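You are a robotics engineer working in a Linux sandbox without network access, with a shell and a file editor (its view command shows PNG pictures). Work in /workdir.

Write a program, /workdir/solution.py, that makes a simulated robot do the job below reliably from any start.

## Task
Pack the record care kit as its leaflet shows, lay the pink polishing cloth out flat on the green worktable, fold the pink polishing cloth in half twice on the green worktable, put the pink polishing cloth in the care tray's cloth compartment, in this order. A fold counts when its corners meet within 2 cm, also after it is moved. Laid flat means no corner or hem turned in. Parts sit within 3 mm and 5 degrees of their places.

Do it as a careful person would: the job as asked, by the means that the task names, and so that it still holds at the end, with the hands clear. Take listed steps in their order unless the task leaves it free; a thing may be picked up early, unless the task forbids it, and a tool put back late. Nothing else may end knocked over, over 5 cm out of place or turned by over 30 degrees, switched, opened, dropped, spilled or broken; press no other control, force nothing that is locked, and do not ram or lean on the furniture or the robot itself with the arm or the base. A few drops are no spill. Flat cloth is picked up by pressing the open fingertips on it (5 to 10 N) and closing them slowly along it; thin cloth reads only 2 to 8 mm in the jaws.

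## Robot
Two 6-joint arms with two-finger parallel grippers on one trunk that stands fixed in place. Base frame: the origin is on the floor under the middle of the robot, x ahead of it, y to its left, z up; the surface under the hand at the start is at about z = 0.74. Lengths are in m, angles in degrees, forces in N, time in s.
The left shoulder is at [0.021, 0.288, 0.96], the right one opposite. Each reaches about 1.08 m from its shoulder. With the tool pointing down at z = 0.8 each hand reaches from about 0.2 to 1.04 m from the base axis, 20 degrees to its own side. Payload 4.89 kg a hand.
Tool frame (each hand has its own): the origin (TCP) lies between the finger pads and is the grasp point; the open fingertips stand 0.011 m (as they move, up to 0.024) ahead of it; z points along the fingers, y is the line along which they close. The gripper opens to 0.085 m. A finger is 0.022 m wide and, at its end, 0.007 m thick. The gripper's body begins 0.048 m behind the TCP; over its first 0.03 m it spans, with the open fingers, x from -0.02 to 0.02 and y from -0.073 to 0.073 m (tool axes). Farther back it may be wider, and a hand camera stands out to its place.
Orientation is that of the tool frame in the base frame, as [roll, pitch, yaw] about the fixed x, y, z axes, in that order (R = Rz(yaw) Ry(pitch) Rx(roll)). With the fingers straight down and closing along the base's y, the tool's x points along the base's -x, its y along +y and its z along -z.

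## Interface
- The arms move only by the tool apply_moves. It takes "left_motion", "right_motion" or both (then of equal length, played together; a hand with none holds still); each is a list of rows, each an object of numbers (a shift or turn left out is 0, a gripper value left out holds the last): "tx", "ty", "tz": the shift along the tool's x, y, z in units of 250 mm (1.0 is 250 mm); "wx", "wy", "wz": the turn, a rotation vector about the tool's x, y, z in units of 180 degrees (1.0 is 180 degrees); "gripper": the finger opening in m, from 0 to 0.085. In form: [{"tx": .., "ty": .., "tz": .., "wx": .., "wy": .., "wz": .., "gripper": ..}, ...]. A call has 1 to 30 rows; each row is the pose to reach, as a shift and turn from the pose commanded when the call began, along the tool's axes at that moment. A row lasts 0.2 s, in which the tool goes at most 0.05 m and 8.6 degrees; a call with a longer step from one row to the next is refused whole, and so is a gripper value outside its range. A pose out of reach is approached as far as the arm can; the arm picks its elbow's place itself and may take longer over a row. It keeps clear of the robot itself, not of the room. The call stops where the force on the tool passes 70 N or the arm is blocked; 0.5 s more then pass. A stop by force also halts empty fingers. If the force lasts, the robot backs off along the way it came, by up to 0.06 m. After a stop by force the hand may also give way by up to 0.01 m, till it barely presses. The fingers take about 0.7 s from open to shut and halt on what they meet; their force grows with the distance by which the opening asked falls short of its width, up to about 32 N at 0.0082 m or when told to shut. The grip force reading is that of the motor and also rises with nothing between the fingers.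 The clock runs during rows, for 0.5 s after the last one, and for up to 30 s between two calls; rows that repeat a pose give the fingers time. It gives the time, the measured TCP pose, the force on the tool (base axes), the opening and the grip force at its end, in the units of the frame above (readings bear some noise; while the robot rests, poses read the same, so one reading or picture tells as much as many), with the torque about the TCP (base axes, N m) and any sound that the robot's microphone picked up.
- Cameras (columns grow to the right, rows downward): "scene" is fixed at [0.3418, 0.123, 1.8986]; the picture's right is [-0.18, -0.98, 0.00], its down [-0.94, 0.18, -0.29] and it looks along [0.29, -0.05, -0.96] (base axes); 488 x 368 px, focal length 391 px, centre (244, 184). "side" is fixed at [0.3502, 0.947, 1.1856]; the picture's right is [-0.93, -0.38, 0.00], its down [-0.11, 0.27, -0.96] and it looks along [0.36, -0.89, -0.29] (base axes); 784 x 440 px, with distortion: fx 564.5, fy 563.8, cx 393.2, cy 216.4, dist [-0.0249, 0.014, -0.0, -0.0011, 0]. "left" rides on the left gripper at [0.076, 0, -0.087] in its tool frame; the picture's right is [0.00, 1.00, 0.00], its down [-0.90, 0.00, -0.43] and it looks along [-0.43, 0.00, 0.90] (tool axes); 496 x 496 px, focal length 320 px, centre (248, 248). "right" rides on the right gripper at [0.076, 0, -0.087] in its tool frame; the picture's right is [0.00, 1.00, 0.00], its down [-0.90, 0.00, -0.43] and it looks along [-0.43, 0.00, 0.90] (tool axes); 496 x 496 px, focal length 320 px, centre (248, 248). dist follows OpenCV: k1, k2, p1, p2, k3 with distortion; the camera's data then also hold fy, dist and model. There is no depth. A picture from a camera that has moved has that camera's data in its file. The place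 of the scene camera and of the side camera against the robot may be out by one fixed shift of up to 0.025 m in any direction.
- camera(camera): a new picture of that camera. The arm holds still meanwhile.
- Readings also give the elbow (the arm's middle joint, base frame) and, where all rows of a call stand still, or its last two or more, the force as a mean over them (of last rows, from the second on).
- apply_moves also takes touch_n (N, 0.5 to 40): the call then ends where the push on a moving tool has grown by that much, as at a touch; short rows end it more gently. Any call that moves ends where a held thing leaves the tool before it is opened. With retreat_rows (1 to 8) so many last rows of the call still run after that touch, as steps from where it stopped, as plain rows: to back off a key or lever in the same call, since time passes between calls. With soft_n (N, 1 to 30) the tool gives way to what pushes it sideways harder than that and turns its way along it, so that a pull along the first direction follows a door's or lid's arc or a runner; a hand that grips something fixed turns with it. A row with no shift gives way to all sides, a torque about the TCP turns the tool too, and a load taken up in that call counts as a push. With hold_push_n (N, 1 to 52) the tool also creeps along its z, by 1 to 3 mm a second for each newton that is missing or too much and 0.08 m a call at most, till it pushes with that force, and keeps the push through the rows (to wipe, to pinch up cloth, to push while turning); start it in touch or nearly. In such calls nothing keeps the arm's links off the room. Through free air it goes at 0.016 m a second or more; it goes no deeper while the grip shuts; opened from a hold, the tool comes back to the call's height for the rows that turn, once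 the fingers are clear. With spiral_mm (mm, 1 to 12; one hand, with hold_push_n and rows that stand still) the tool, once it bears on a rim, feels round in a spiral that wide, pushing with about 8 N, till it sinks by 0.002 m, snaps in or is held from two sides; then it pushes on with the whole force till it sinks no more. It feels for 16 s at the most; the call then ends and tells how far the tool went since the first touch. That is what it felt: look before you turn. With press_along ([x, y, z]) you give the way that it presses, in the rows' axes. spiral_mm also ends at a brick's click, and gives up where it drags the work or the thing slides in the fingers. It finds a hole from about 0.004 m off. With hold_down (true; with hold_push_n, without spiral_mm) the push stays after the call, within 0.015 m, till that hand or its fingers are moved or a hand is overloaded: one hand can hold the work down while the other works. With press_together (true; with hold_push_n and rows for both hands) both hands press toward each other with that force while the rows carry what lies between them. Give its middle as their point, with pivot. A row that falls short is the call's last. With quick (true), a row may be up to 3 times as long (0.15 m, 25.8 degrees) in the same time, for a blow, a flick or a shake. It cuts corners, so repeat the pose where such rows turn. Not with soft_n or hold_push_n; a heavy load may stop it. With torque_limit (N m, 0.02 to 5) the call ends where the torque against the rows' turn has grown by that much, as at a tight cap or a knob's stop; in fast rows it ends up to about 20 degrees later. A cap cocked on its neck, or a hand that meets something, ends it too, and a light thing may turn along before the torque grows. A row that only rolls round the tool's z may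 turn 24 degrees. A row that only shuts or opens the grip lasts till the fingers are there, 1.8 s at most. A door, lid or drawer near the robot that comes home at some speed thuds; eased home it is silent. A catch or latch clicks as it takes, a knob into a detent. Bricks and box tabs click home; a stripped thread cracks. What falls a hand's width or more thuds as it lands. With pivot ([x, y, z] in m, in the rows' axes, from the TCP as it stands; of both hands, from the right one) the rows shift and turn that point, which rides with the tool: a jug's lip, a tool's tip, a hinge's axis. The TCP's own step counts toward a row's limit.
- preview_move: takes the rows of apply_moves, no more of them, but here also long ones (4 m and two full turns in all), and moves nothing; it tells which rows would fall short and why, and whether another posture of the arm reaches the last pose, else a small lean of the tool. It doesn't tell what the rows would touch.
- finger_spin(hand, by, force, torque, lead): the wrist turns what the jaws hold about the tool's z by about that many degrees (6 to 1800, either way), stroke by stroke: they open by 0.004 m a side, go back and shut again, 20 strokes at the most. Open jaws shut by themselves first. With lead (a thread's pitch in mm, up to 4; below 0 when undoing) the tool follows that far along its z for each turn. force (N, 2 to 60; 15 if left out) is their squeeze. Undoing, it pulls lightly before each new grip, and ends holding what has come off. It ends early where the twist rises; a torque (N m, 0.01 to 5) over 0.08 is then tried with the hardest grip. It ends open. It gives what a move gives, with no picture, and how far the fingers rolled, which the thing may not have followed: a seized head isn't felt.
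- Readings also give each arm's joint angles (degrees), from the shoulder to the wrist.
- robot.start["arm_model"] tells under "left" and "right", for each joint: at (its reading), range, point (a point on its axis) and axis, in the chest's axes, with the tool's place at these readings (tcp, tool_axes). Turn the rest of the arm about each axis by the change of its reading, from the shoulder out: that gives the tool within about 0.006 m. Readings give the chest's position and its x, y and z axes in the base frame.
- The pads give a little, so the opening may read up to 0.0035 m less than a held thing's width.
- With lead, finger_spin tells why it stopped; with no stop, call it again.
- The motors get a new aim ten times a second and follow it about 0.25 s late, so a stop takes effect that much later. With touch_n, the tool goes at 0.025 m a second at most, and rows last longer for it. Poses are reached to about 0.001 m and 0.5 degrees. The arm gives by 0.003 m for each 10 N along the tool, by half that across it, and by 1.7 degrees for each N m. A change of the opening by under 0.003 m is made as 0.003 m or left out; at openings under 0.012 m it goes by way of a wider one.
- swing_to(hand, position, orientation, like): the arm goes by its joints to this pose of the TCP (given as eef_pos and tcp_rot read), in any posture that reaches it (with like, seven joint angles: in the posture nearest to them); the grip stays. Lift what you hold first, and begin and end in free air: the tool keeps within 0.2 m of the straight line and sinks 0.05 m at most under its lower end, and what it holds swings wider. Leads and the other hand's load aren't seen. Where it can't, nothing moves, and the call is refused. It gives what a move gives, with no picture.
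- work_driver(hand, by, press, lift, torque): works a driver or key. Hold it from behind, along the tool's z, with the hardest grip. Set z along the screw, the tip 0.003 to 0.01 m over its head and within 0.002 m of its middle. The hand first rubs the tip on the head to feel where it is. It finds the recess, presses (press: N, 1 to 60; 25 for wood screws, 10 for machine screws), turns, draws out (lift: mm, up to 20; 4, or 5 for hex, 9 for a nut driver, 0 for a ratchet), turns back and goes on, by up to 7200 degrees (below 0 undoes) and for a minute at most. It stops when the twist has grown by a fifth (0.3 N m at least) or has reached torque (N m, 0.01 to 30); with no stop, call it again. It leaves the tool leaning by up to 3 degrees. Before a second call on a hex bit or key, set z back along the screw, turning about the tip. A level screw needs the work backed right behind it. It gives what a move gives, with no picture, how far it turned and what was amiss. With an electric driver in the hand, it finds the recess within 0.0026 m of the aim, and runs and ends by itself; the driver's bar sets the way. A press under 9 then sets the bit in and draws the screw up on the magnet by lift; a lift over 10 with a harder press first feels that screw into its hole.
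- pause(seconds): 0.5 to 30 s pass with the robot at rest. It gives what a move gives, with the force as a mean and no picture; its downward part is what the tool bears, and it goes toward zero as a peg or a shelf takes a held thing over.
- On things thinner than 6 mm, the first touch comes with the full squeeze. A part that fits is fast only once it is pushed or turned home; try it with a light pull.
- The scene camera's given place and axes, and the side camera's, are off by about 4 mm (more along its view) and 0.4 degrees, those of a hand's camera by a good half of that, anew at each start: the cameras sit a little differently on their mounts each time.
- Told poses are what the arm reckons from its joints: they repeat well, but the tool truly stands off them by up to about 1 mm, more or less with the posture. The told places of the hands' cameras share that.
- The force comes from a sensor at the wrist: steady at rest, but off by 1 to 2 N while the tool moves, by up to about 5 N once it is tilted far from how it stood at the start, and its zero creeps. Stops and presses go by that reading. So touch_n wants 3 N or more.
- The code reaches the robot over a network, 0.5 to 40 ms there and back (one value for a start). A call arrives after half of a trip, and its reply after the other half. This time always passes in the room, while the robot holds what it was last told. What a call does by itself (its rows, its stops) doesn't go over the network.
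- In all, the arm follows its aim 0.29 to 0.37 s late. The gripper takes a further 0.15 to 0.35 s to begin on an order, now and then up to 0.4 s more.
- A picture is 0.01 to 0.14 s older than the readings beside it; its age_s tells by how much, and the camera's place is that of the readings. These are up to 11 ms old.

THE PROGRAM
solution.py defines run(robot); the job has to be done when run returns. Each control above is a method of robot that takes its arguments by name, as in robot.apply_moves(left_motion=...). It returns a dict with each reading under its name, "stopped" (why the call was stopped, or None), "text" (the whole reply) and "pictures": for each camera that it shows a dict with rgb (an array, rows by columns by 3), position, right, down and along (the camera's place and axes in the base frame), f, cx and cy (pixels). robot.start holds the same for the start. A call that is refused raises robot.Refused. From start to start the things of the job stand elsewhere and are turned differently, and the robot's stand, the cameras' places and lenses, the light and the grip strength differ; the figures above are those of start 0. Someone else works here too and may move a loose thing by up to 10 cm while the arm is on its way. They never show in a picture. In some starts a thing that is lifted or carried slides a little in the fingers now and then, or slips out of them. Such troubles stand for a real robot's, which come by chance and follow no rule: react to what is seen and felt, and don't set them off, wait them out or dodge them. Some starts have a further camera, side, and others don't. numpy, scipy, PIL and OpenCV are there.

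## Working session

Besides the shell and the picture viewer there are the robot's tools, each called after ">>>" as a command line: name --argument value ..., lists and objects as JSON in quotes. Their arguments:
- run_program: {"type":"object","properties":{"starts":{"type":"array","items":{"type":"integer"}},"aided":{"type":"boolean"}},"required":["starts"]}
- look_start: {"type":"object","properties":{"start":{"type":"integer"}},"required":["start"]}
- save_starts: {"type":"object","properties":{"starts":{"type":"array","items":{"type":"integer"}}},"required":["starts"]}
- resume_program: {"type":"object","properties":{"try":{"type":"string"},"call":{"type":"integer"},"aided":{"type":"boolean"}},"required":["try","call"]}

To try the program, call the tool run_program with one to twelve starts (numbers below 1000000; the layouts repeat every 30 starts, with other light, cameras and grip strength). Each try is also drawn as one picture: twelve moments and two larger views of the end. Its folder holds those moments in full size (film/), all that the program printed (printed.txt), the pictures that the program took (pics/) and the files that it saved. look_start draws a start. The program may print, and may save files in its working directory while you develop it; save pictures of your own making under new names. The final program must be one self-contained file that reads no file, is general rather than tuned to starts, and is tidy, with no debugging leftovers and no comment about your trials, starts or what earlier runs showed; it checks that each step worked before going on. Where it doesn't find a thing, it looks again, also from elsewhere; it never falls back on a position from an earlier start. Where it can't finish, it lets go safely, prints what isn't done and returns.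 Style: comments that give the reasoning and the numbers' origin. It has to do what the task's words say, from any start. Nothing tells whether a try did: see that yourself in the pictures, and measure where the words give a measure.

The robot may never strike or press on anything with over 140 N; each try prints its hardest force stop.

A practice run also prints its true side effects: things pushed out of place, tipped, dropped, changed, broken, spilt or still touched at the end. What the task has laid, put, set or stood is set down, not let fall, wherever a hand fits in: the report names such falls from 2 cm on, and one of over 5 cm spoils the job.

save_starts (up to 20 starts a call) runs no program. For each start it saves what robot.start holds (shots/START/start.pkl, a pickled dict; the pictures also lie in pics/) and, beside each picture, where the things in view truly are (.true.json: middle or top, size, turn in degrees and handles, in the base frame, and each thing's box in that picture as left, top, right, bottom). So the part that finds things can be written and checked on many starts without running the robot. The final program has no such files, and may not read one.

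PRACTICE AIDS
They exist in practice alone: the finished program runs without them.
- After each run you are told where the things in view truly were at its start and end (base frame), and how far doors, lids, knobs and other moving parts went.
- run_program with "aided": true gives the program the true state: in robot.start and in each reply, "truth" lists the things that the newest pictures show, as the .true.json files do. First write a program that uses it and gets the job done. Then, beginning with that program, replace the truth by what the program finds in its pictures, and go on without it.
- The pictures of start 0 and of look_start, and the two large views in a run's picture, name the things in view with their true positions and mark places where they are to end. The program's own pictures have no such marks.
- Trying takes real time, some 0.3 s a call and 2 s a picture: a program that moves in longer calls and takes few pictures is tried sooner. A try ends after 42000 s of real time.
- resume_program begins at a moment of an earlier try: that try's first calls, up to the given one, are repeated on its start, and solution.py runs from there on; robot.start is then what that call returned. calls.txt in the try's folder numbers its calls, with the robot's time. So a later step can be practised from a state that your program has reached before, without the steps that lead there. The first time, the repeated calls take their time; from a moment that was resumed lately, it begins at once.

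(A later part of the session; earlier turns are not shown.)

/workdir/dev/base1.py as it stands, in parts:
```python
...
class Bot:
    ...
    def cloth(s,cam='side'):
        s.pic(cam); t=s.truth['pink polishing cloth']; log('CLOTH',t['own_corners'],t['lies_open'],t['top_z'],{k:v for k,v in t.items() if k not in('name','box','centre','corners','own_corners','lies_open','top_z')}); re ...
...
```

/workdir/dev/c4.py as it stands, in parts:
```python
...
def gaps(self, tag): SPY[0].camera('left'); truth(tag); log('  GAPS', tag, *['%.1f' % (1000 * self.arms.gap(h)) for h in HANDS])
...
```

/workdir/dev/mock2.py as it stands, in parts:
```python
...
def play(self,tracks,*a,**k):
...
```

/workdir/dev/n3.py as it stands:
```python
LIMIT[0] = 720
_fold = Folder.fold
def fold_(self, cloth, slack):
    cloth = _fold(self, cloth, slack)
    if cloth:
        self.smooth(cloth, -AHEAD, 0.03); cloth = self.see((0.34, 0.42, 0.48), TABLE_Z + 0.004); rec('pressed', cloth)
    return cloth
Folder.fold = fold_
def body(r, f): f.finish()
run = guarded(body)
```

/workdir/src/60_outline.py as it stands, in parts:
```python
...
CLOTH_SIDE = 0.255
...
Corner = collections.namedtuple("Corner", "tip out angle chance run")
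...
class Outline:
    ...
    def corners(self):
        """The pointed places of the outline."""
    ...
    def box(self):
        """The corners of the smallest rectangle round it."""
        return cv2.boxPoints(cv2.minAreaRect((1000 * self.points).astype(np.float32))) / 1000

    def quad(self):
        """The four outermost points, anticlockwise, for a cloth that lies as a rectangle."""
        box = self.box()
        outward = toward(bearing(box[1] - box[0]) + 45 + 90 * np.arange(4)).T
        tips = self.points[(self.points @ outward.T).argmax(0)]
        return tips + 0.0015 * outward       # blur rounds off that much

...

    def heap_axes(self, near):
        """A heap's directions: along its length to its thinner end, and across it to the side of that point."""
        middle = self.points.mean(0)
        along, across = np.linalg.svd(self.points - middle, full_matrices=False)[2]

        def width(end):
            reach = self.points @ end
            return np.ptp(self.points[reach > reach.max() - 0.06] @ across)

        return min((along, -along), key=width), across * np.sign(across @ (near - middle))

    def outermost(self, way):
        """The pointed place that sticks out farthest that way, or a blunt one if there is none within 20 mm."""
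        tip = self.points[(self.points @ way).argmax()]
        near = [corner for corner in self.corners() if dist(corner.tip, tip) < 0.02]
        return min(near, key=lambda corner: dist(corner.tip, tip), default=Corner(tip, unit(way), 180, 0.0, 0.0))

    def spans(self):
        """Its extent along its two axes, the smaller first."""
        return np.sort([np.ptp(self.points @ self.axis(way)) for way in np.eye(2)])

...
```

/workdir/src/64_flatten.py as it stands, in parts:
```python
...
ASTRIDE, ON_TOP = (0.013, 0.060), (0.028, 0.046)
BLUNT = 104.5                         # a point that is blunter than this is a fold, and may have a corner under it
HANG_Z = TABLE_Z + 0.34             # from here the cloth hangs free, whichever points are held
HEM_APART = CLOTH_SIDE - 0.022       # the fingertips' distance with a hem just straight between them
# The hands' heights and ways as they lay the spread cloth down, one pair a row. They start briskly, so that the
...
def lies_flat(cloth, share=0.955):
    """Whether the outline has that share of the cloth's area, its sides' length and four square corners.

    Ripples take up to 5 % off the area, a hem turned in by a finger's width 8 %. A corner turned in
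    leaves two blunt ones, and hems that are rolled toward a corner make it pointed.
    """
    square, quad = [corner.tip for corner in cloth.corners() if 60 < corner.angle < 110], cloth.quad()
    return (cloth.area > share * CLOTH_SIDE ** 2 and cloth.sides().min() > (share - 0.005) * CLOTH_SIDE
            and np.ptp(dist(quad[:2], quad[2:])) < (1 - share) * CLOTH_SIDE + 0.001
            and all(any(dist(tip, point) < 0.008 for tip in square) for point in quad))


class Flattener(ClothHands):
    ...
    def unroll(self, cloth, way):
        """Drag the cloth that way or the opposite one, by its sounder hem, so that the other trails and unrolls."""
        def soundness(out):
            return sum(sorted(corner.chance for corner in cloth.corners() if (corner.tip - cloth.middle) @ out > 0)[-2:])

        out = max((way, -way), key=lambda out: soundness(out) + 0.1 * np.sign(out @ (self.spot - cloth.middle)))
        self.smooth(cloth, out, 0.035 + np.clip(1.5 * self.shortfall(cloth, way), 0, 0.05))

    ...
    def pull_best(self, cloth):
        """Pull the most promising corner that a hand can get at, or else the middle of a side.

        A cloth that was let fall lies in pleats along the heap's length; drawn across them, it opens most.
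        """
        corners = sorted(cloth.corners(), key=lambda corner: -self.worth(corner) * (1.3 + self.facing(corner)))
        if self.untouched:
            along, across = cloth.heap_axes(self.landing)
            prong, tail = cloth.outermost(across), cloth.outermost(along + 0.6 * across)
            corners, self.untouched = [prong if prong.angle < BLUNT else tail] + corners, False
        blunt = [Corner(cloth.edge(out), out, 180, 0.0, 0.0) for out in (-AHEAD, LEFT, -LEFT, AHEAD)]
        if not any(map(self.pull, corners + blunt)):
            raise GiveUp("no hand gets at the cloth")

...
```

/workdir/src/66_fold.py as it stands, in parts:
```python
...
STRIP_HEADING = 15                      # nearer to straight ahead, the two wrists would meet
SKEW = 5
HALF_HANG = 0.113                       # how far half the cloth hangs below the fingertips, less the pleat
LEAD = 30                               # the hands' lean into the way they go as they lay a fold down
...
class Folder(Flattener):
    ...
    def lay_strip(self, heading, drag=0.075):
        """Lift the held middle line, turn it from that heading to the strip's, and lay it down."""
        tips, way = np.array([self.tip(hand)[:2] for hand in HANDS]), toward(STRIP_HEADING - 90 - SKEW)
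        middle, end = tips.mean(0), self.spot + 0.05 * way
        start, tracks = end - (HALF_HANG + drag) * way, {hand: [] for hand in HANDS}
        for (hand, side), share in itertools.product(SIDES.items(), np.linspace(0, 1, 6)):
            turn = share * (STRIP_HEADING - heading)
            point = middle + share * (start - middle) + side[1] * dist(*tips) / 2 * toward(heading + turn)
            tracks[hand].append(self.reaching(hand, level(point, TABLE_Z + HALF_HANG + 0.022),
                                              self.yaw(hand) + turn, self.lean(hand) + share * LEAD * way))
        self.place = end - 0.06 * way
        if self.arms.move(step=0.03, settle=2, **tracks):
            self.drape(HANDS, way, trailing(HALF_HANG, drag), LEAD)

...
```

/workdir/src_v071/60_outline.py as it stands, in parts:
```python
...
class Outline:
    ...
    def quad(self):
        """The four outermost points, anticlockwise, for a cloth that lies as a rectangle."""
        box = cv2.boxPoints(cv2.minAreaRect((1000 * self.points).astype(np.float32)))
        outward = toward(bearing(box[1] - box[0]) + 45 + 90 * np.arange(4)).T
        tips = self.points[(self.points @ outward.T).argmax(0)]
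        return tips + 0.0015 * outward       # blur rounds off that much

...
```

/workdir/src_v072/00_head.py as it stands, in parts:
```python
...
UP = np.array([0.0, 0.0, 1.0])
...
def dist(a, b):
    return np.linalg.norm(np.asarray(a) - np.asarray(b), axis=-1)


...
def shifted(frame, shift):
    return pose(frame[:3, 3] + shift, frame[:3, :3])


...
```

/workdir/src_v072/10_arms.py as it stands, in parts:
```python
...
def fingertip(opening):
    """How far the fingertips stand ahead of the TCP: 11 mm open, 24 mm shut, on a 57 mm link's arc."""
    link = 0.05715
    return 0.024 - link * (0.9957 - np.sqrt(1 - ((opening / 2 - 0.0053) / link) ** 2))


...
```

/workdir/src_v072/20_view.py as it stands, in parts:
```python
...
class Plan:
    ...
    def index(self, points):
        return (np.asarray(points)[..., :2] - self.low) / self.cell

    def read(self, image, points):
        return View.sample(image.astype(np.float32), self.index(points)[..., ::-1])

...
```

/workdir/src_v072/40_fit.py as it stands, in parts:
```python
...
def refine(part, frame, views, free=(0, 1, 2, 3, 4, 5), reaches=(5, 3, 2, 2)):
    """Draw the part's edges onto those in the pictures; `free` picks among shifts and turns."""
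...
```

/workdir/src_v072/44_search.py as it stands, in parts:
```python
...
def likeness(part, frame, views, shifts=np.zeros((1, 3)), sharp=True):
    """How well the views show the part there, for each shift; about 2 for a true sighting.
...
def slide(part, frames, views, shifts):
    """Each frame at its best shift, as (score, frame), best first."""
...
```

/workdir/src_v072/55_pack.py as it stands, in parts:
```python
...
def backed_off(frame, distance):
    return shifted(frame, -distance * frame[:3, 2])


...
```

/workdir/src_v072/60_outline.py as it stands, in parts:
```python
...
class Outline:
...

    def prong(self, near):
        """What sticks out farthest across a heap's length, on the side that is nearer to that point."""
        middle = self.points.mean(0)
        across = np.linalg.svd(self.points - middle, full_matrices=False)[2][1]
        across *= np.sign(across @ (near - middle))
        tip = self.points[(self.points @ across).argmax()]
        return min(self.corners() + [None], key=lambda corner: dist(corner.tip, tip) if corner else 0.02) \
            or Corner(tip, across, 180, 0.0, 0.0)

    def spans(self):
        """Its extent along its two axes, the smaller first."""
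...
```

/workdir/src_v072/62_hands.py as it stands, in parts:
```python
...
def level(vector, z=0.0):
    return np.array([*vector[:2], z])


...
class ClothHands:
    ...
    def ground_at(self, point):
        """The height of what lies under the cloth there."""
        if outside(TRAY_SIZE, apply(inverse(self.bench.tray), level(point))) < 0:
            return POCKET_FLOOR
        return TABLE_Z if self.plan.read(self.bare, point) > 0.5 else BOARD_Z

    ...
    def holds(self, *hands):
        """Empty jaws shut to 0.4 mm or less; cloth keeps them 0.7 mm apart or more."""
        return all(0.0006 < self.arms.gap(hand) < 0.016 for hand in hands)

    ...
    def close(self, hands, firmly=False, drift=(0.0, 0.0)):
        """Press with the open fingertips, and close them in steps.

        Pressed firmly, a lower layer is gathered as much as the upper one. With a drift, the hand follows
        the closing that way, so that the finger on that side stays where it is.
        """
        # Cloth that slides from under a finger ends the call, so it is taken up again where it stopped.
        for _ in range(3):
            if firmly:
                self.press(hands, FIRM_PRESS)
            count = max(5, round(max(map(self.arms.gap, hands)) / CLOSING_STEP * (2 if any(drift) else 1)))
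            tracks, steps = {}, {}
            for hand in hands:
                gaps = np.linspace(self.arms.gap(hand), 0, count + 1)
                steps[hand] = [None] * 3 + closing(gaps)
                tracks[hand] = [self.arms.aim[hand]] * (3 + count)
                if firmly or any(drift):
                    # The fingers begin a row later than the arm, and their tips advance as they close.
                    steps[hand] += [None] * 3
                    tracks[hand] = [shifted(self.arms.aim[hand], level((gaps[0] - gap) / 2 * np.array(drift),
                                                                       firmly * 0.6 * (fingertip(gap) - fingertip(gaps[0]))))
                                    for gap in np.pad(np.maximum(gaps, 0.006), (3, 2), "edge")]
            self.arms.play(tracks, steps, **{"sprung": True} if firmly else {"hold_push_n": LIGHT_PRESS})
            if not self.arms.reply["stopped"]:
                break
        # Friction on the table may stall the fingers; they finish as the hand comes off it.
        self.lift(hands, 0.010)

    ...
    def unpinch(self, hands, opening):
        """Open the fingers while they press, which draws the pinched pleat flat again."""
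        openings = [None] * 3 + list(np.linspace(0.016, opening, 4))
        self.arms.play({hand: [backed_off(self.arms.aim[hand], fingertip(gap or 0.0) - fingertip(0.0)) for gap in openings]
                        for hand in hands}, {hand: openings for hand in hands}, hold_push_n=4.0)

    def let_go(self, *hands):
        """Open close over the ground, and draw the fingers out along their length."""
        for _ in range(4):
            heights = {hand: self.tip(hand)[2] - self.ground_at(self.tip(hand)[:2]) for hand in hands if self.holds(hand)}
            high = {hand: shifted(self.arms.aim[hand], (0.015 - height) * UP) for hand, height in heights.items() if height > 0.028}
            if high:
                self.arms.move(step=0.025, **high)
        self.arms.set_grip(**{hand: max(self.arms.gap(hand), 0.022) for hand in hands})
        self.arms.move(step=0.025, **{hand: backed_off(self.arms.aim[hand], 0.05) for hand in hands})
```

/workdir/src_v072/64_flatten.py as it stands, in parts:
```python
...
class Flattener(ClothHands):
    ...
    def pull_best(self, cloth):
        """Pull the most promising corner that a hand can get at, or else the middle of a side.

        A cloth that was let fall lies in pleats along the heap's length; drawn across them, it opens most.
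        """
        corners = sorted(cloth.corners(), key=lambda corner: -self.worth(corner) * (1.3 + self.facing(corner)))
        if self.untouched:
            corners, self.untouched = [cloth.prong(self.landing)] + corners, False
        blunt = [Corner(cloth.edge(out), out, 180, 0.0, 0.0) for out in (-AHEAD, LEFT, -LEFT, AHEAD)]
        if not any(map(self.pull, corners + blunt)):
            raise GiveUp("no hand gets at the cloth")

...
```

```bash
cd /workdir && cat src/50_bench.py src/55_pack.py
```

```text
# ------------------------------------------------------------------------------------------------
# What is known of the bench
# ------------------------------------------------------------------------------------------------

SAFE_Z = 0.89                       # the TCP's height at which shut fingers pass over the tall bottle
PARKED = {"left": tool([0.40, 0.60, 1.05]), "right": tool([0.42, -0.45, 1.05])}
TRAY_MET = 0.35                     # a true fit meets about 0.7 of the tray's borders, a false one under 0.2


def overlook(point, height, yaw=0.0, lean=12.0):
    """A tool pose whose camera is that high over the table and has the point clear of the fingers."""
    frame = tool(np.zeros(3), yaw, lean * toward(yaw))
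    eye = np.array([*(np.asarray(point)[:2] - 0.03 * height * toward(yaw)), TABLE_Z + height])
    return shifted(frame, eye - apply(frame, CAMERA_IN_TOOL[:3, 3]))


@functools.lru_cache(maxsize=None)
def hand_points(opening):
    """Points over the gripper, its camera and the wrist, for clearance checks; the first 60 are on a fingertip."""
    weights = np.array([np.prod(np.where(list(itertools.product((0, 1), repeat=3)), mix, 1 - np.array(mix)), 1)
                        for mix in itertools.product((0, 0.33, 0.67, 1), (0, 0.25, 0.5, 0.75, 1), (0, 0.5, 1))])
    camera = [(x, y, z) for z in (-0.072, -0.125) for x in (0.04, 0.10) for y in (-0.028, 0.028)]
    wrist = [(x, y, z) for z in (-0.16, -0.30) for x in (-0.06, 0.06) for y in (-0.06, 0.06)]
    return np.vstack([weights @ block for block in [*hand_blocks(opening), np.array(camera), np.array(wrist)]])


class Bench:
    """The tray and the parts as last seen, and the cameras that see them."""

    def __init__(self, robot):
        self.robot = robot
        self.arms = Arms(robot)
        self.mount = {hand: np.eye(4) for hand in HANDS}
        self.gains = {}
        self.tray = None
        self.loose = {}             # part -> frame
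        self.packed = []
        self.wide_views = []

    def look(self, hand):
        picture = self.robot.camera(camera=hand)["pictures"][hand]
        if hand not in self.gains:      # each camera's first view is a wide one
            view = View(picture, opening=self.arms.gap(hand))
            self.gains[hand] = white_balance(view.smooth[view.clear > 0])
        return View(picture, self.mount[hand], self.arms.gap(hand), self.gains[hand])

    def view_from(self, hand, frame):
        """Go there over the top of everything, and take a picture."""
        here = self.arms.aim[hand]
        way = [at_height(here, SAFE_Z)] if here[2, 3] < SAFE_Z - 0.005 else []
        self.arms.travel(**{hand: way + [frame]})
        return self.look(hand)

    def places(self):
        return {**self.loose, **{part: self.tray @ part.pocket for part in self.packed}}

    def clearance(self, points, but=None):
        """The least distance of these points from the parts and the tray."""
        local = apply(inverse(self.tray), points)
        foam, cloth = (outside(size, local - [x, 0, 0]) for x, size in (FOAM_BAY, CLOTH_BAY))
        walls = np.maximum(outside(TRAY_SIZE, local), -np.minimum(foam, cloth))
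        least = min(block_distance(across, local[:, 2] - top).min()
                    for across, top in ((walls, TRAY_TOP), (foam, FOAM_TOP), (cloth, POCKET_FLOOR)))
        for part, frame in self.places().items():
            near = points[dist(points, part.middle(frame)) < np.hypot(part.radius, part.height / 2) + 0.03]
            if part is not but and len(near):
                least = min(least, part.distance(apply(inverse(frame), near)).min())
        return least

    def without_parts(self, view, extra=()):
        """A copy of the view in which the known parts block the sight."""
        other = copy.copy(view)
        other.clear = view.clear.copy()
        for part, frame in [*self.places().items(), *extra]:
            other.hide(apply(frame, part.edge))
        return other

    def track_tray(self, views, held=()):
        """Bring the tray's place up to date, searching if it has been moved; False if it isn't to be seen."""
        def fit_from(frame):
            self.tray = frame
            return refine_tray(frame, [self.without_parts(view, held) for view in views], self.packed)[::2]

        before = self.tray
        fits = [] if before is None else [fit_from(before)]
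        if not fits or fits[0][1] < 1.5 * TRAY_MET:
            fits.append(fit_from(search_tray(views, self.packed, before)))
        frame, met = max(fits, key=lambda fit: fit[1])
        # In deep shade few borders are met; then it does if the search comes out at the old place.
        seen = met > TRAY_MET or (before is not None and dist(fits[1][0][:3, 3], before[:3, 3]) < 0.003)
        self.tray = frame if seen else before
        return seen

    def calibrate(self, hand, far_views):
        """A hand camera sits some millimetres off its told place, more than the pockets' 1 mm of play.

        Seen from three sides, the tray gives its own place and the camera's seat together.
        """
        for _ in range(3):
            middle = apply(self.tray, [FOAM_BAY[0], 0, 0])[:2]
            slack = self.arms.slack_yaw(hand, middle)
            views = [self.view_from(hand, tool([*(middle + 0.04 * toward(slack + yaw)), z], slack + yaw))
                     for yaw, z in ((-100, 0.90), (5, 0.95), (110, 0.89))]
            frame, mount, met = refine_tray(self.tray, views + far_views, self.packed, mount=self.mount[hand])
            if min(refine_tray(frame, [view], self.packed, reaches=(2,))[2] for view in views) > TRAY_MET:
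                self.tray, self.mount[hand] = frame, mount
                return
            # The views disagree, so the tray was moved meanwhile.
            for view in views + far_views:
                view.frame = view.told @ self.mount[hand]
            far_views = [self.view_from(hand, overlook(middle, 0.42))]
            self.track_tray(far_views)
        raise GiveUp("the tray could not be measured")

    def overview(self, round_number=0):
        """Views of the right half of the table from high up; each further round stands elsewhere."""
        offset = 0.07 * toward(137 * round_number) * (round_number > 0)
        middle = np.array([0.53, -0.20]) if self.tray is None else self.tray[:2, 3] - [0.08, 0]
        spots = [middle + offset + [0, y] for y in (-0.14, 0.03, 0.20, 0.37)[:3 + (round_number > 0)]]
        spots.sort(key=lambda spot: spot[1] * np.sign(middle[1] - self.arms.aim["right"][1, 3] + 1e-6))
        self.wide_views = [self.view_from("right", overlook(spot, 0.42)) for spot in spots]
        return self.wide_views

    def take_stock(self):
        """Find the tray, calibrate the right camera on it and find the parts."""
        self.arms.travel(grip={hand: WIDE_OPEN for hand in HANDS}, left=PARKED["left"],
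                         right=overlook([0.53, -0.34], 0.42))
        for round_number in range(4):
            views = self.overview(round_number)
            if self.track_tray(views):
                self.calibrate("right", views)
                self.loose = search_parts(KIT, views, self.tray, {})
                return
        raise GiveUp("the tray was not found")

    def recheck(self, views):
        """Drop what these views should show and don't, and look in them for what is missing."""
        for part, frame in list(self.loose.items()):
            shown = [view for view in views if view.sees(view.project(apply(frame, part.edge))).mean() > 0.8]
            if shown:
                score, frame = slide(part, [frame], shown, square_of_shifts(0.004, 0.001))[0]
                if likeness(part, frame, shown)[0] < DOUBTFUL:
                    del self.loose[part]
        missing = [part for part in KIT if part not in self.places()]
        if missing:
            self.loose.update(search_parts(missing, views, self.tray, self.places()))

    def is_seated(self, part, views):
        """Whether the views show the part down in its pocket; one on the rim stands 10 mm higher."""
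        home = self.tray @ part.pocket
        frame = refine(part.seated, home, views, (0, 1) if part.round else (0, 1, 5), (4, 3, 2))
        return (dist(frame[:3, 3], home[:3, 3]) < 0.0025 and turn_between(frame, home) < 4
                and likeness(part.seated, frame, views)[0] > DOUBTFUL)

    def hunt(self, part):
        """Search the table and the tray for a lost part, from new places each time."""
        for round_number in range(4):
            views = self.overview(round_number)
            self.track_tray(views)
            self.recheck(views)
            if part not in self.loose:
                self.loose.update(search_parts([part], views, self.tray, self.places(), on_tray=True))
            if part in self.loose:
                return
        raise GiveUp(f"the {part.name} was not found")


# ------------------------------------------------------------------------------------------------
# Packing
# ------------------------------------------------------------------------------------------------

SQUEEZE = 0.008                     # asking for this much under a part's width gives the full grip
RELEASE = 0.006                     # the jaws open by this much to let go between close neighbours
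MOST_LEAN = 56.0                    # leaning further, the gripper's body would meet the table

# frame: the TCP's pose in the part's frame; aside: how far off centre the open jaws come down.
Grasp = collections.namedtuple("Grasp", "frame width aside merit")


def backed_off(frame, distance):
    return shifted(frame, -distance * frame[:3, 2])


def lean_of(rotation):
    """How far a tool's fingers point away from straight down."""
    return angle_between(rotation[:3, 2], -UP)


def standing_grasps(part):
    """From straight above, at the part's own grip.

    Higher up or off the middle only where room is short, and leaning only too near the robot's body.
    """
    sides = [(yaw, part.grip_width, 0.0) for yaw in range(0, 360, 15 if part.round else 180)]
    if not part.round:
        sides += [(yaw, width, shift) for yaw in (0, 180) for width, shift in
                  ((part.grip_width, part.size[0] / 4), (part.grip_width, -part.size[0] / 4))]
        sides += [(yaw, part.size[0], 0.0) for yaw in (90, 270) if part.size[0] < 0.07]
    for (yaw, width, shift), (rise, lean) in itertools.product(sides, ((0, 0), (0.005, 0), (0.003, 16), (0.003, -16))):
        tips = pose([shift, 0, part.grip_height + rise], spin(UP, yaw) @ DOWN @ spin([0, 1, 0], lean))
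        yield Grasp(backed_off(tips, fingertip(width)), width, 0.0,
                    -0.003 * ((rise > 0) + (shift != 0) + (width != part.grip_width)) - 0.02 * (lean != 0))


def tumbled_grasps(part, frame):
    """For a part that lies on its side or its top.

    Best is a hand that leans toward the part's top: a quarter turn about the closing line then stands
    the part up. Where there is no room for that, any grasp serves to move it to a free place.
    """
    axis, ground = frame[:3, 2], apply(frame, part.edge)[:, 2].min()
    if not part.round:
        lines = [line for line in frame[:3, :3].T if abs(line[2]) < 0.6]
    elif axis[2] < -0.7:
        lines = [frame[:3, :3] @ [*toward(yaw), 0] for yaw in range(0, 180, 30)]
    else:
        lines = [unit(np.cross(UP, axis))]
    rolls = part.round and axis[2] >= -0.7
    for line, side, lean, share in itertools.product(lines, (1, -1), (54, 45, 20, 0, -20, -45),
                                                     (0.42, 0.22, 0.62, 0.88) if rolls else (0.5,)):
        along = spin(line, lean) @ unit(line * line[2] - UP)
        hand = pose(apply(frame, UP * share * part.height),
                    np.column_stack([np.cross(side * line, along), side * line, along]))
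        rise = ground + 0.002 - apply(hand, hand_points(0.03)[:60, :] * [1, 0, 1])[:, 2].min()
        hand = backed_off(hand, max(rise, 0.0) / -along[2])
        skin = apply(inverse(hand) @ frame, part.skin)
        between = skin[(abs(skin[:, 0]) < 0.012) & (skin[:, 2] < 0.020)]
        if len(between) and np.ptp(between[:, 1]) < 0.075:
            grasp = inverse(frame) @ hand
            tilt = angle_between(next_attitude(frame[:3, :3], grasp)[:, 2], UP)
            merit = 1e-4 * (angle_between(axis, UP) - tilt) + 0.002 * hand[2, 0] - 0.004 * abs(share - 0.42)
            for aside in (0.0, 0.004, -0.004) if rolls else (0.0,):     # a cylinder rolls into the jaws
                yield Grasp(grasp, np.ptp(between[:, 1]), aside, merit - abs(aside))


def next_attitude(rotation, grasp):
    """The most upright way in which a part that is held like that can be set down squarely."""
    options = []
    for face in np.vstack([np.eye(3), -np.eye(3)]):
        if abs(face[2]) < 0.5:      # on its side: the one that is most nearly up, the jaws staying level
            face = unit(face - grasp[:3, 1] * (face @ grasp[:3, 1]) + 1e-6 * UP)
        attitude = swing(rotation @ face, UP) @ rotation
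        lean = lean_of(attitude @ grasp[:3, :3])
        options.append((lean > MOST_LEAN, round(-face[2]), lean, attitude))
    return min(options, key=lambda option: option[:3])[3]


class Packer:
    """Puts the parts in their pockets with the right hand."""

    def __init__(self, bench):
        self.bench, self.arms = bench, bench.arms
        self.part = None            # the part in the jaws,
        self.held = None            # its pose in the tool's frame,
        self.width = 0.0            # and its width between the pads
        self.missed = []            # tool poses in which a part could not be taken; others go before these

    def pack_all(self):
        bench, tries = self.bench, collections.Counter()
        while len(bench.packed) < len(KIT) or not self.all_seated():
            part = next(part for part in KIT if part not in bench.packed)
            tries[part] += 1
            if tries[part] > 12:
                raise GiveUp(f"the {part.name} could not be packed")
            self.pack(part, tries[part])

    def all_seated(self):
        """A last look at the whole kit; what isn't seated counts as loose again."""
        bench = self.bench
        middle = apply(bench.tray, [FOAM_BAY[0], 0, 0])
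        doubted = list(bench.packed)
        for offset in ([0.02, 0], [-0.03, 0.07], [0.07, -0.07]):
            view = bench.view_from("right", overlook(middle[:2] + offset, 0.27))
            bench.track_tray([view])
            doubted = [part for part in doubted if not bench.is_seated(part, [view])]
            if not doubted:
                return True
        for part in doubted:
            self.unpack(part)
        return False

    def unpack(self, part):
        self.bench.packed.remove(part)
        self.bench.loose[part] = self.bench.tray @ part.pocket

    def pack(self, part, attempt):
        """One go at a part. If anything is amiss it ends with the hand empty and up, for a new look."""
        if part not in self.bench.loose:
            self.bench.hunt(part)
        view = self.look_over(part, attempt)
        if view is None or not self.pick(part, view):
            return
        if not self.insert() and self.holding():
            self.set_down()
        if self.part is not None:       # it has slipped out, and is searched for in the next go
            self.let_go(self.width + RELEASE)

    def look_over(self, part, attempt):
        """A view of the part from above and a little aside, from a new side in each attempt.

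        None if the part has gone, or if it sits in its pocket after all.
        """
        bench = self.bench
        place = part.middle(bench.loose.pop(part))[:2]
        aside = 0.05 * toward(bearing(bench.tray[:2, 3] - place) + 100 * (attempt - 1))
        view = bench.view_from("right", overlook(place + aside, 0.29))
        bench.track_tray([view])
        if dist(place, apply(bench.tray, part.pocket[:3, 3])[:2]) < 0.01 and bench.is_seated(part, [view]):
            bench.packed.append(part)
            return None
        bench.loose.update(search_parts([part], [view], bench.tray, bench.places(), hints=[place]))
        bench.recheck([view])
        return view if part in bench.loose else None

    # Choosing the grasp

    def seats(self, part, grasp, width):
        """Tool poses that have the part in its pocket and room to let go, best first, each with its merit."""
        bench, options = self.bench, []
        points = hand_points(round(width + RELEASE, 3))
        middle = apply(bench.tray, [FOAM_BAY[0], 0, 0])
        for yaw in range(0, 360, 15 if part.round else 180):
            frame = bench.tray @ part.pocket @ pose(np.zeros(3), spin(UP, yaw)) @ grasp
            if self.arms.wrist_allows("right", frame) and lean_of(frame) < 20:
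                room = bench.clearance(apply(frame, points), part)
                merit = (min(room, 0.002)
                         - 0.004 * dist(apply(frame, CAMERA_IN_TOOL[:3, 3])[:2], middle[:2])   # a view of the tray
                         - 3e-6 * abs(self.arms.split("right", frame)[1])
                         - 0.002 * (not part.round and bool(part.marks) and yaw == 180))       # labels all one way
                if room > -0.0005:
                    options.append((merit, frame))
        return sorted(options, key=lambda option: -option[0])

    def in_reach(self, hand, stretch=1.0):
        """Whether the arm gets to this tool pose from above."""
        return self.arms.wrist_allows("right", hand) and all(
            self.arms.stretch("right", frame) < stretch
            for frame in (hand, backed_off(hand, 0.05), at_height(backed_off(hand, 0.05), SAFE_Z)))

    def choose_grasp(self, part, frame):
        """The best grasp that has room and is within reach, and the opening to come down with."""
        bench, options = self.bench, []
        standing = angle_between(frame[:3, 2], UP) < 50
        ground = apply(frame, part.edge)[:, 2].min()
        for grasp in standing_grasps(part) if standing else tumbled_grasps(part, frame):
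            hand = frame @ grasp.frame @ pose([0, grasp.aside, 0])
            if not self.in_reach(hand):
                continue
            misses = sum(dist(hand[:3, 3], other[:3, 3]) < 0.008 and abs(hand[:3, 1] @ other[:3, 1]) > 0.95
                         and hand[:3, 2] @ other[:3, 2] > 0.97 for other in self.missed)
            merit = grasp.merit - 4e-6 * abs(self.arms.split("right", hand)[1]) - 0.008 * misses
            if standing and not part.round:
                merit += max([seat[0] for seat in self.seats(part, grasp.frame, grasp.width)], default=-0.01)
            openings = []
            for play in (0.016, 0.011, 0.006):
                opening = round(min(grasp.width + play, WIDE_OPEN), 3)
                points = apply(hand, hand_points(opening))
                # The way in counts too: the fingertips pass all points behind their last place.
                points = np.vstack([points] + [points[:240] - back * hand[:3, 2] for back in (0.015, 0.03)])
                room = bench.clearance(points, part)
                if points[:, 2].min() > ground + 0.0005 and room > -0.001:
                    openings.append((merit + min(room, play / 2) - 0.01 * (room < 0.001), opening))
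            if openings:
                options.append((*max(openings), hand, grasp))
        for _, opening, hand, grasp in sorted(options, key=lambda option: -option[0]):
            if self.arms.can_reach(right=[at_height(hand, SAFE_Z), backed_off(hand, 0.04), hand]):
                return grasp, opening
        raise GiveUp(f"there is no room to take the {part.name}")

    # The moves

    def holding(self):
        """The pads give by up to 3.5 mm; empty, the jaws close by the whole squeeze."""
        left = "left the tool" in (self.arms.reply["stopped"] or "")
        return not left and self.arms.gap("right") > self.width - 0.0055

    def let_go(self, opening):
        """Open and draw straight back, then up."""
        self.arms.set_grip(right=min(opening, WIDE_OPEN))
        self.part = None
        here = self.arms.aim["right"]
        back = backed_off(here, 0.04)
        self.arms.move(right=[backed_off(here, 0.015), back, at_height(back, max(SAFE_Z, back[2, 3] + 0.02))],
                       settle=1)

    def pick(self, part, far_view):
        """Take the part. False if the hand is still empty."""
        bench, arms = self.bench, self.arms
        for _ in range(3):
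            frame = bench.loose[part]
            grasp, opening = self.choose_grasp(part, frame)
            # The last look is from just over the part, so that it can hardly have been moved since.
            proud = -apply(inverse(grasp.frame), part.edge)[:, 2].min() + fingertip(opening)
            hover = backed_off(frame @ grasp.frame, proud + 0.014)
            here = arms.aim["right"]
            level = max(SAFE_Z, hover[2, 3])
            arms.travel(grip={"right": opening},
                        right=[at_height(here, max(level, here[2, 3])), at_height(hover, level), hover])
            found = self.confirm(part, frame, far_view, bench.look("right"))
            if found is None:
                return False
            if dist(found[:3, 3], frame[:3, 3]) < 0.012 and turn_between(found, frame) < 12:
                break
        else:
            return False
        hand = found @ grasp.frame @ pose([0, grasp.aside, 0])
        arms.move(right=backed_off(hand, proud + 0.005))
        arrived = arms.move(right=hand, step=0.01, options={"touch_n": 5})
        # A tumbled part's height is less sure, and it is only to be set down anew, so a shorter grasp does.
        if arrived or dist(arms.pose("right")[:3, 3], hand[:3, 3]) < (0.003 if found[2, 2] > 0.9 else 0.008):
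            self.width = grasp.width
            arms.set_grip(right=self.width - SQUEEZE)
            if self.holding() and arms.gap("right") < self.width + 0.004:
                # The jaws centre the part between them; along the pads it stays where it was.
                miss = apply(inverse(arms.pose("right")), hand[:3, 3]) * [1, 0, 1]
                self.part, self.held = part, pose(miss) @ inverse(grasp.frame)
                del bench.loose[part]
                return True
        self.missed.append(hand)
        self.let_go(opening)
        return False

    def confirm(self, part, frame, far_view, view):
        """The part's pose from both views; None if the near one doesn't show it there any more."""
        bench = self.bench
        _, alone = fit_at(part, part.middle(frame), [view], bench.tray)
        _, found = fit_part(part, [frame, alone], [far_view, view], grounds_at(frame[:3, 3], bench.tray))
        score, score_alone = (likeness(part, fit, [view])[0] for fit in (found, alone))
        if score < max(DOUBTFUL, score_alone - 0.4):
            bench.loose[part] = alone
            return None
        if part.round:
            found[:3, :3] = swing(frame[:3, 2], found[:3, 2]) @ frame[:3, :3]
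        bench.loose[part] = found
        return found

    def carry(self, goal):
        """Take the part to over its goal, as low as it safely goes, as one does with what could drop."""
        arms, start = self.arms, self.arms.aim["right"]
        points = np.vstack([hand_points(round(self.width, 3))[::3], apply(self.held, self.part.edge[::2])])
        line = [start] + arms.line("right", start, goal, arms.rows_needed("right", start, goal, 0.035, 7.5))
        for foot in np.arange(TRAY_TOP + 0.02, 0.92, 0.005):
            way = [shifted(frame, UP * (foot - apply(frame, points)[:, 2].min())) for frame in line]
            if (way[0][2, 3] > start[2, 3] - 0.02
                    and self.bench.clearance(np.vstack([apply(frame, points) for frame in way])) > 0.012):
                break
        first = at_height(start, min(way[0][2, 3], start[2, 3] + 0.01))
        return arms.move(right=[first, *way], settle=1) and self.holding()

    def look_at_held(self, view):
        """Bring the part's pose in the jaws up to date: it may have slid along the pads or turned on them."""
        part, hand = self.part, self.arms.pose("right")
        kept = refine(part, hand @ self.held, [view], (0, 1), (4, 3, 2))
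        shifts = square_of_shifts(0.016, 0.002)[:, [0, 2, 1]] @ hand[:3, :3].T
        turned = [hand @ pose(np.zeros(3), spin([0, 1, 0], angle)) @ self.held for angle in range(-24, 25, 6)]
        slid = max((refine(part, frame, [view], reaches=(4, 3, 2)) for _, frame in slide(part, turned, [view], shifts)[:3]),
                   key=lambda frame: likeness(part, frame, [view])[0])
        if likeness(part, slid, [view])[0] > likeness(part, kept, [view])[0] + 0.25:
            self.held = inverse(hand) @ slid
        elif dist(kept[:3, 3], (hand @ self.held)[:3, 3]) < 0.002:
            self.held = inverse(hand) @ kept

    def insert(self):
        """Put the held part in its pocket and let go. False if it is still held, or lost on the way."""
        bench, arms, part = self.bench, self.arms, self.part
        for _ in range(4):
            seats = self.seats(part, inverse(self.held), self.width)
            if not seats or not self.carry(seats[0][1]):
                return False
            home = inverse(bench.tray) @ seats[0][1] @ self.held
            view = bench.look("right")
            self.look_at_held(view)
            if not bench.track_tray([view], [(part, arms.pose("right") @ self.held)]):
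                return False
            goal = bench.tray @ home @ inverse(self.held)
            if dist(goal[:2, 3], arms.aim["right"][:2, 3]) < 0.006 and turn_between(goal, arms.aim["right"]) < 5:
                break
        else:
            return False

        def standing_proud():
            return arms.pose("right")[2, 3] - goal[2, 3]

        way = [at_height(goal, arms.aim["right"][2, 3]), shifted(goal, UP * (POCKET_DEPTH + 0.004))]
        if not (arms.move(right=way, step=0.02) and self.holding()):
            return False
        arms.move(right=shifted(goal, -UP * 0.0005), step=0.0025, options={"touch_n": 4})
        # A part that has entered only needs pushing on; feeling round would drag the light tray about.
        if 0.0015 < standing_proud() < POCKET_DEPTH - 0.0015 and self.holding():
            arms.move(right=at_height(arms.aim["right"], goal[2, 3] - 0.0005), step=0.002, options={"touch_n": 7})
        if standing_proud() > 0.003 and self.holding():
            arms.play({"right": [arms.aim["right"]] * 3}, hold_push_n=8, spiral_mm=4)
        if standing_proud() > 0.003 and self.holding():
            arms.move(right=shifted(arms.aim["right"], UP * 0.025), step=0.015)
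            return False
        self.let_go(self.width + RELEASE)
        view = bench.look("right")
        bench.packed.append(part)
        bench.track_tray([view])
        if not bench.is_seated(part, [view]):
            self.unpack(part)
        return True

    def free_spots(self):
        """Flat, bare places for the held part, as (x, y, ground): near ones with room all round first."""
        here, part = self.arms.aim["right"][:2, 3], self.part
        plan, spots = Plan(here - 0.35, here + 0.35, 0.005), []
        reach = np.hypot(part.radius, part.height / 4)
        for name, ground in (("table", TABLE_Z), ("board", BOARD_Z)):
            bare = np.any([seen & (odds > 0.5) for odds, seen in
                           (plan.straighten(view, view.odds(name), ground) for view in self.bench.wide_views)], 0)
            room = ndimage.distance_transform_edt(np.pad(bare, 1))[1:-1:3, 1:-1:3] * plan.cell - reach
            spots += [(dist(place, here) - 4 * min(free, 0.04), np.array([*place, ground]))
                      for place, free in zip(plan.points[::3, ::3][room > 0.008], room[room > 0.008])]
        return [spot for _, spot in sorted(spots, key=lambda spot: spot[0])]

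    def can_be_stood_up(self, part, frame):
        """Whether a hand that leans toward the top of this lying part has reach and room."""
        top = unit(frame[:2, 2])
        hand = tool(part.middle(frame) + 0.005 * UP, bearing(top), MOST_LEAN * top)
        return self.in_reach(hand, 0.95) and self.bench.clearance(apply(hand, hand_points(0.05))) > 0.005

    def set_down(self):
        """Set the held part on a free place, as upright as the grasp allows, to be taken afresh."""
        bench, arms, part = self.bench, self.arms, self.part
        attitude = next_attitude((arms.aim["right"] @ self.held)[:3, :3], inverse(self.held))
        lying, yaws = abs(attitude[2, 2]) < 0.7, [0, 45, -45, 90, -90, 135, -135, 180]
        if lying:       # a hand that leans toward the robot would meet its trunk, so the top should point away
            yaws.sort(key=lambda yaw: abs(wrap(bearing(attitude[:, 2]) + yaw)))
        opening = min(self.width + 0.015, WIDE_OPEN)
        points = np.vstack([hand_points(round(opening, 3)), apply(self.held, part.edge)])
        for picky, spot, yaw in itertools.product((lying, False), self.free_spots()[:600:3], yaws):
            frame = resting(part, spot, spin(UP, yaw) @ attitude, spot[2])
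            goal = frame @ inverse(self.held)
            if (self.in_reach(goal) and (not picky or self.can_be_stood_up(part, frame))
                    and bench.clearance(apply(goal, points)) > 0.02
                    and arms.can_reach(right=[shifted(arms.aim["right"], UP * 0.05), shifted(goal, UP * 0.05), goal])):
                break
        else:
            raise GiveUp(f"there is no free place to set down the {part.name}")
        if self.carry(goal):
            arms.move(right=shifted(goal, UP * 0.016), step=0.02)
            arms.move(right=shifted(goal, -UP * 0.012), step=0.003, options={"touch_n": 3.5})
            self.let_go(opening)
            bench.loose[part] = frame
```

```bash
cd /workdir && cp -r src src_v075 && python - <<'EOF'
import re
def sub(path, old, new):
    s = open(path).read(); assert s.count(old) == 1, (path, old[:60], s.count(old)); open(path, 'w').write(s.replace(old, new))
p = 'src/60_outline.py'; s = open(p).read()
a, b = s.index('    def heap_axes'), s.index('    def spans')
s = s[:a] + '''    def prong(self, near):
        """What sticks out farthest across a heap's length, on the side that is nearer to that point."""
        middle = self.points.mean(0)
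        across = np.linalg.svd(self.points - middle, full_matrices=False)[2][1]
        across *= np.sign(across @ (near - middle))
        tip = self.points[(self.points @ across).argmax()]
        pointed = [corner for corner in self.corners() if dist(corner.tip, tip) < 0.02]
        return min(pointed, key=lambda corner: dist(corner.tip, tip), default=Corner(tip, across, 180, 0.0, 0.0))

''' + s[b:]
a, b = s.index('    def box'), s.index('    def quad')
s = s[:a] + s[b:]
s = s.replace('''        box = self.box()
        outward''', '''        box = cv2.boxPoints(cv2.minAreaRect((1000 * self.points).astype(np.float32)))
        outward''')
open(p, 'w').write(s)
p = 'src/64_flatten.py'
sub(p, "BLUNT = 104.5                         # a point that is blunter than this is a fold, and may have a corner under it\n", "")
sub(p, '''            along, across = cloth.heap_axes(self.landing)
            prong, tail = cloth.outermost(across), cloth.outermost(along + 0.6 * across)
            corners, self.untouched = [prong if prong.angle < BLUNT else tail] + corners, False
''', '''            corners, self.untouched = [cloth.prong(self.landing)] + corners, False
''')
sub(p, '''    """Whether the outline has that share of the cloth's area, its sides' length and four square corners.

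    Ripples take up to 5 % off the area, a hem turned in by a finger's width 8 %. A corner turned in
    leaves two blunt ones, and hems that are rolled toward a corner make it pointed.
''', '''    """Whether the outline has that share of the cloth's area and sides, like diagonals and four square corners.

    Ripples take up to 5 % off the area, a hem turned in by a finger's width 8 %. A corner turned in
    leaves two blunt ones and shortens a diagonal; hems that are rolled toward a corner make it pointed.
''')
sub(p, "HEM_APART = CLOTH_SIDE - 0.022       # the", "HEM_APART = CLOTH_SIDE - 0.022      # the")
sub(p, '''        out = max((way, -way), key=lambda out: soundness(out) + 0.1 * np.sign(out @ (self.spot - cloth.middle)))
''', '''        out = max((way, -way), key=lambda out: soundness(out) + 0.1 * np.sign(out @ (self.spot - cloth.middle)))
''')
sub(p, '''            return sum(sorted(corner.chance for corner in cloth.corners() if (corner.tip - cloth.middle) @ out > 0)[-2:])
''', '''            chances = [corner.chance for corner in cloth.corners() if (corner.tip - cloth.middle) @ out > 0]
            return sum(sorted(chances)[-2:])
''')
p = 'src/66_fold.py'
sub(p, "SKEW = 5\n", ""); sub(p, "STRIP_HEADING - 90 - SKEW", "STRIP_HEADING - 90")
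p = 'src/62_hands.py'
sub(p, '''                    tracks[hand] = [shifted(self.arms.aim[hand], level((gaps[0] - gap) / 2 * np.array(drift),
                                                                       firmly * 0.6 * (fingertip(gap) - fingertip(gaps[0]))))
                                    for gap in np.pad(np.maximum(gaps, 0.006), (3, 2), "edge")]
''', '''                    shifts = [level((gaps[0] - gap) / 2 * np.array(drift),
                                    firmly * 0.6 * (fingertip(gap) - fingertip(gaps[0])))
                              for gap in np.pad(np.maximum(gaps, 0.006), (3, 2), "edge")]
                    tracks[hand] = [shifted(self.arms.aim[hand], shift) for shift in shifts]
''')
sub(p, '''        self.arms.play({hand: [backed_off(self.arms.aim[hand], fingertip(gap or 0.0) - fingertip(0.0)) for gap in openings]
                        for hand in hands}, {hand: openings for hand in hands}, hold_push_n=4.0)
''', '''        tracks = {hand: [backed_off(self.arms.aim[hand], fingertip(gap or 0.0) - fingertip(0.0)) for gap in openings]
                  for hand in hands}
        self.arms.play(tracks, {hand: openings for hand in hands}, hold_push_n=4.0)
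''')
sub(p, '''            heights = {hand: self.tip(hand)[2] - self.ground_at(self.tip(hand)[:2]) for hand in hands if self.holds(hand)}
            high = {hand: shifted(self.arms.aim[hand], (0.015 - height) * UP) for hand, height in heights.items() if height > 0.028}
''', '''            heights = {hand: self.tip(hand)[2] - self.ground_at(self.tip(hand)[:2]) for hand in hands}
            high = {hand: shifted(self.arms.aim[hand], (0.015 - height) * UP)
                    for hand, height in heights.items() if height > 0.028 and self.holds(hand)}
''')
p = 'src/55_pack.py'
sub(p, '''        slid = max((refine(part, frame, [view], reaches=(4, 3, 2)) for _, frame in slide(part, turned, [view], shifts)[:3]),
                   key=lambda frame: likeness(part, frame, [view])[0])
''', '''        fits = [refine(part, frame, [view], reaches=(4, 3, 2)) for _, frame in slide(part, turned, [view], shifts)[:3]]
        slid = max(fits, key=lambda frame: likeness(part, frame, [view])[0])
''')
EOF
grep -n "\.box(" src/*.py dev/n1.py dev/n3.py; sed -n 110,118p src/30_shape.py; sed -n 50,64p src/42_tray.py; cat dev/mock2.py | head -80; cat dev/build.sh
```

```text
    def seated(self):
        """The part without the foot that its pocket hides."""
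        other = copy.copy(self)
        for names in (("edge", "edge_way", "edge_face", "edge_other", "crease"), ("skin", "skin_normal", "skin_colour")):
            shown = getattr(self, names[0])[:, 2] > POCKET_DEPTH + 0.001
            for name in names:
                setattr(other, name, getattr(self, name)[shown])
                    None if mount is None else nudged(mount, change[3:]))

        def residuals(change):
            trial, seat = moved(change)
            return np.concatenate([
                ((view.project(apply(trial, points), None if seat is None else view.told @ seat) - found) * normals).sum(1)
                for view, (points, found, normals, _, _) in zip(views, matches)])

        size = 3 if mount is None else 9
        weights = np.concatenate([match[3] for match in matches])
        change = robust_step(residuals, size, weights, reach / 4, np.array([1e4, 1e4, 1e2, *[1e4] * 3, *[1e3] * 3])[:size])
        met = weights @ (abs(residuals(change)) < 1.0) / max(sum(match[4].sum() for match in matches), 25.0)
        frame, mount = moved(change)
        for view in views if mount is not None else ():
            view.frame = view.told @ mount
"""Dry run of the cloth code on drawn pictures: python dev/mock2.py [start]"""
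import sys,os,runpy,numpy as np,cv2
sys.path.insert(0,'/workdir/dev'); from mock import *
n=int(sys.argv[1]) if len(sys.argv)>1 else 0; r=Robot(n); T={t['name']:t for t in r.truth}; os.makedirs('/tmp/mock',exist_ok=True); os.chdir('/tmp/mock')
G=runpy.run_path('/workdir/solution.py'); G=G['run'].__globals__
tx,ty=T['green worktable']['top'][:2]; C=np.array(T['pink polishing cloth']['own_corners'])[:,:2]
d=G['unit'](C[2]-C[3]); l=G['left_of'](d); a=C[3]; b=C[2]
shape=[np.array([a,a+.07*d-.0*l-.05*l, (a+b)/2-.04*l, b-.05*d-.05*l, b, b-.05*d+.05*l,(a+b)/2+.16*l,a+.05*d+.07*l])]
def cam(s,camera):
    p=dict(s.start['pictures'].get(camera,s.start['pictures']['scene']))
    if camera in s.p:
        R=s.R[camera]; p.update(position=s.p[camera]+R@[.076,0,-.087],right=R[:,1],down=R@[-.903,0,-.43],along=R@[-.43,0,.903])
        V=G['View'](p); im=np.zeros((496,496,3),'u1')+90
        P=V.on_plane(np.dstack(np.meshgrid(np.arange(496),np.arange(496))),.74)
        im[(P[...,0]>tx-.32)&(P[...,0]<tx+.27)&(abs(P[...,1]-ty)<.70)]=(117,136,114); im[(P[...,0]>tx-.29)&(P[...,0]<tx+.06)&(abs(P[...,1]-ty)<.2)]=(168,148,123)
        cv2.fillPoly(im,[V.project(np.insert(shape[0],2,.759 if shape[0][:,1].mean()<ty+.2 else .742,axis=1)).clip(-3000,3000).round().astype('i4')],(135,60,80)); p['rgb']=im
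    return dict(pictures={camera:p},truth=s.truth,stopped=None,text='')
Robot.camera=cam
def ts(self): self.packed=list(G["KIT"]); self.tray=G['pose']([*T['record care tray']['centre'][:2],0],G['spin'](G['UP'],T['record care tray']['yaw']))
G['Bench'].take_stock=ts; G['Bench'].track_tray=lambda s,*a: True
sq=np.array([[-1,-1],[1,-1],[1,1],[-1,1.]])
def after(cls,name,f):
    g=getattr(cls,name)
    def h(self,*a,**k): x=g(self,*a,**k); shape[0]=f(self,*a); return x
    setattr(cls,name,h)
def pulled(s,c,*a):
    a=s.landing; d=G['unit'](C[2]-a); l=G['left_of'](d); b=a+.25*d
    return np.array([a,a+.05*d-.05*l,b-.05*d-.05*l,b,b-.05*d+.05*l,(a+b)/2+.16*l,a+.05*d+.05*l])
F=G['Stower']; R=lambda a:G['spin'](G['UP'],a)[:2,:2].T; W=[0]
def wiped(s,*a): W[0]+=1; return s.spot+sq*([.118,.122] if W[0]<4 else .128)
after(F,'pull',pulled); after(F,'smooth',wiped); after(F,'spread',wiped); after(F,'fold_once',lambda s,*a:s.place+(sq*[.128,.064])@R(15)); after(F,'stow',lambda s,*a:s.place+sq*.064); after(F,'fold_twice',lambda s,*a:s.place+sq*.064@R(15))
HE=[0]
def he(view,near,out):
    HE[0]+=1; l=G['left_of'](out); h=.128 if HE[0]%2 else .11; return np.array([near-h*l,near+h*l])-(0 if HE[0]%2 else .012)*out
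G['hem_ends']=he
ST=[]; MS=[]; HD=[1]; pl=G['Arms'].play
def play(self,tracks,*a,**k):
    for h,t in tracks.items():
        m=max(self.stretch(h,f) for f in t); ST.append(round(m,3))
        if m>.99: G['log']('OVERSTRETCH',h,m)
    if G['SPY'][0].tag.startswith('fold_twice'):
        from scipy.spatial import cKDTree
        n=len(next(iter(tracks.values()))); gr=(a[0] if a else k.get('grip')) or {}
        for i in range(n):
            P=[G['apply'](tracks[h][i] if h in tracks else self.aim[h],G['hand_points'](round(max(self.gap(h),gr[h] if isinstance(gr.get(h),float) else 0),3))) for h in ('left','right')]
            HD.append(cKDTree(P[0]).query(P[1])[0].min()); MS.extend(round(self.stretch(h,t[i]),2) for h,t in tracks.items())
        G['log']('HD',round(min(HD[-n:]),3))
    return pl(self,tracks,*a,**k)
G['Arms'].play=play
os.environ['NOPACK']='1'; G['run'](r); print(n,'sim time',round(r.t),'max stretch',max(ST))
print('min stretch',min(MS),'least hand distance',round(min(HD),3))
#!/bin/bash
cd /workdir; cat $(ls src/*.py | grep -v 90_run) dev/shim.py dev/trace.py "$@" > solution.py
```

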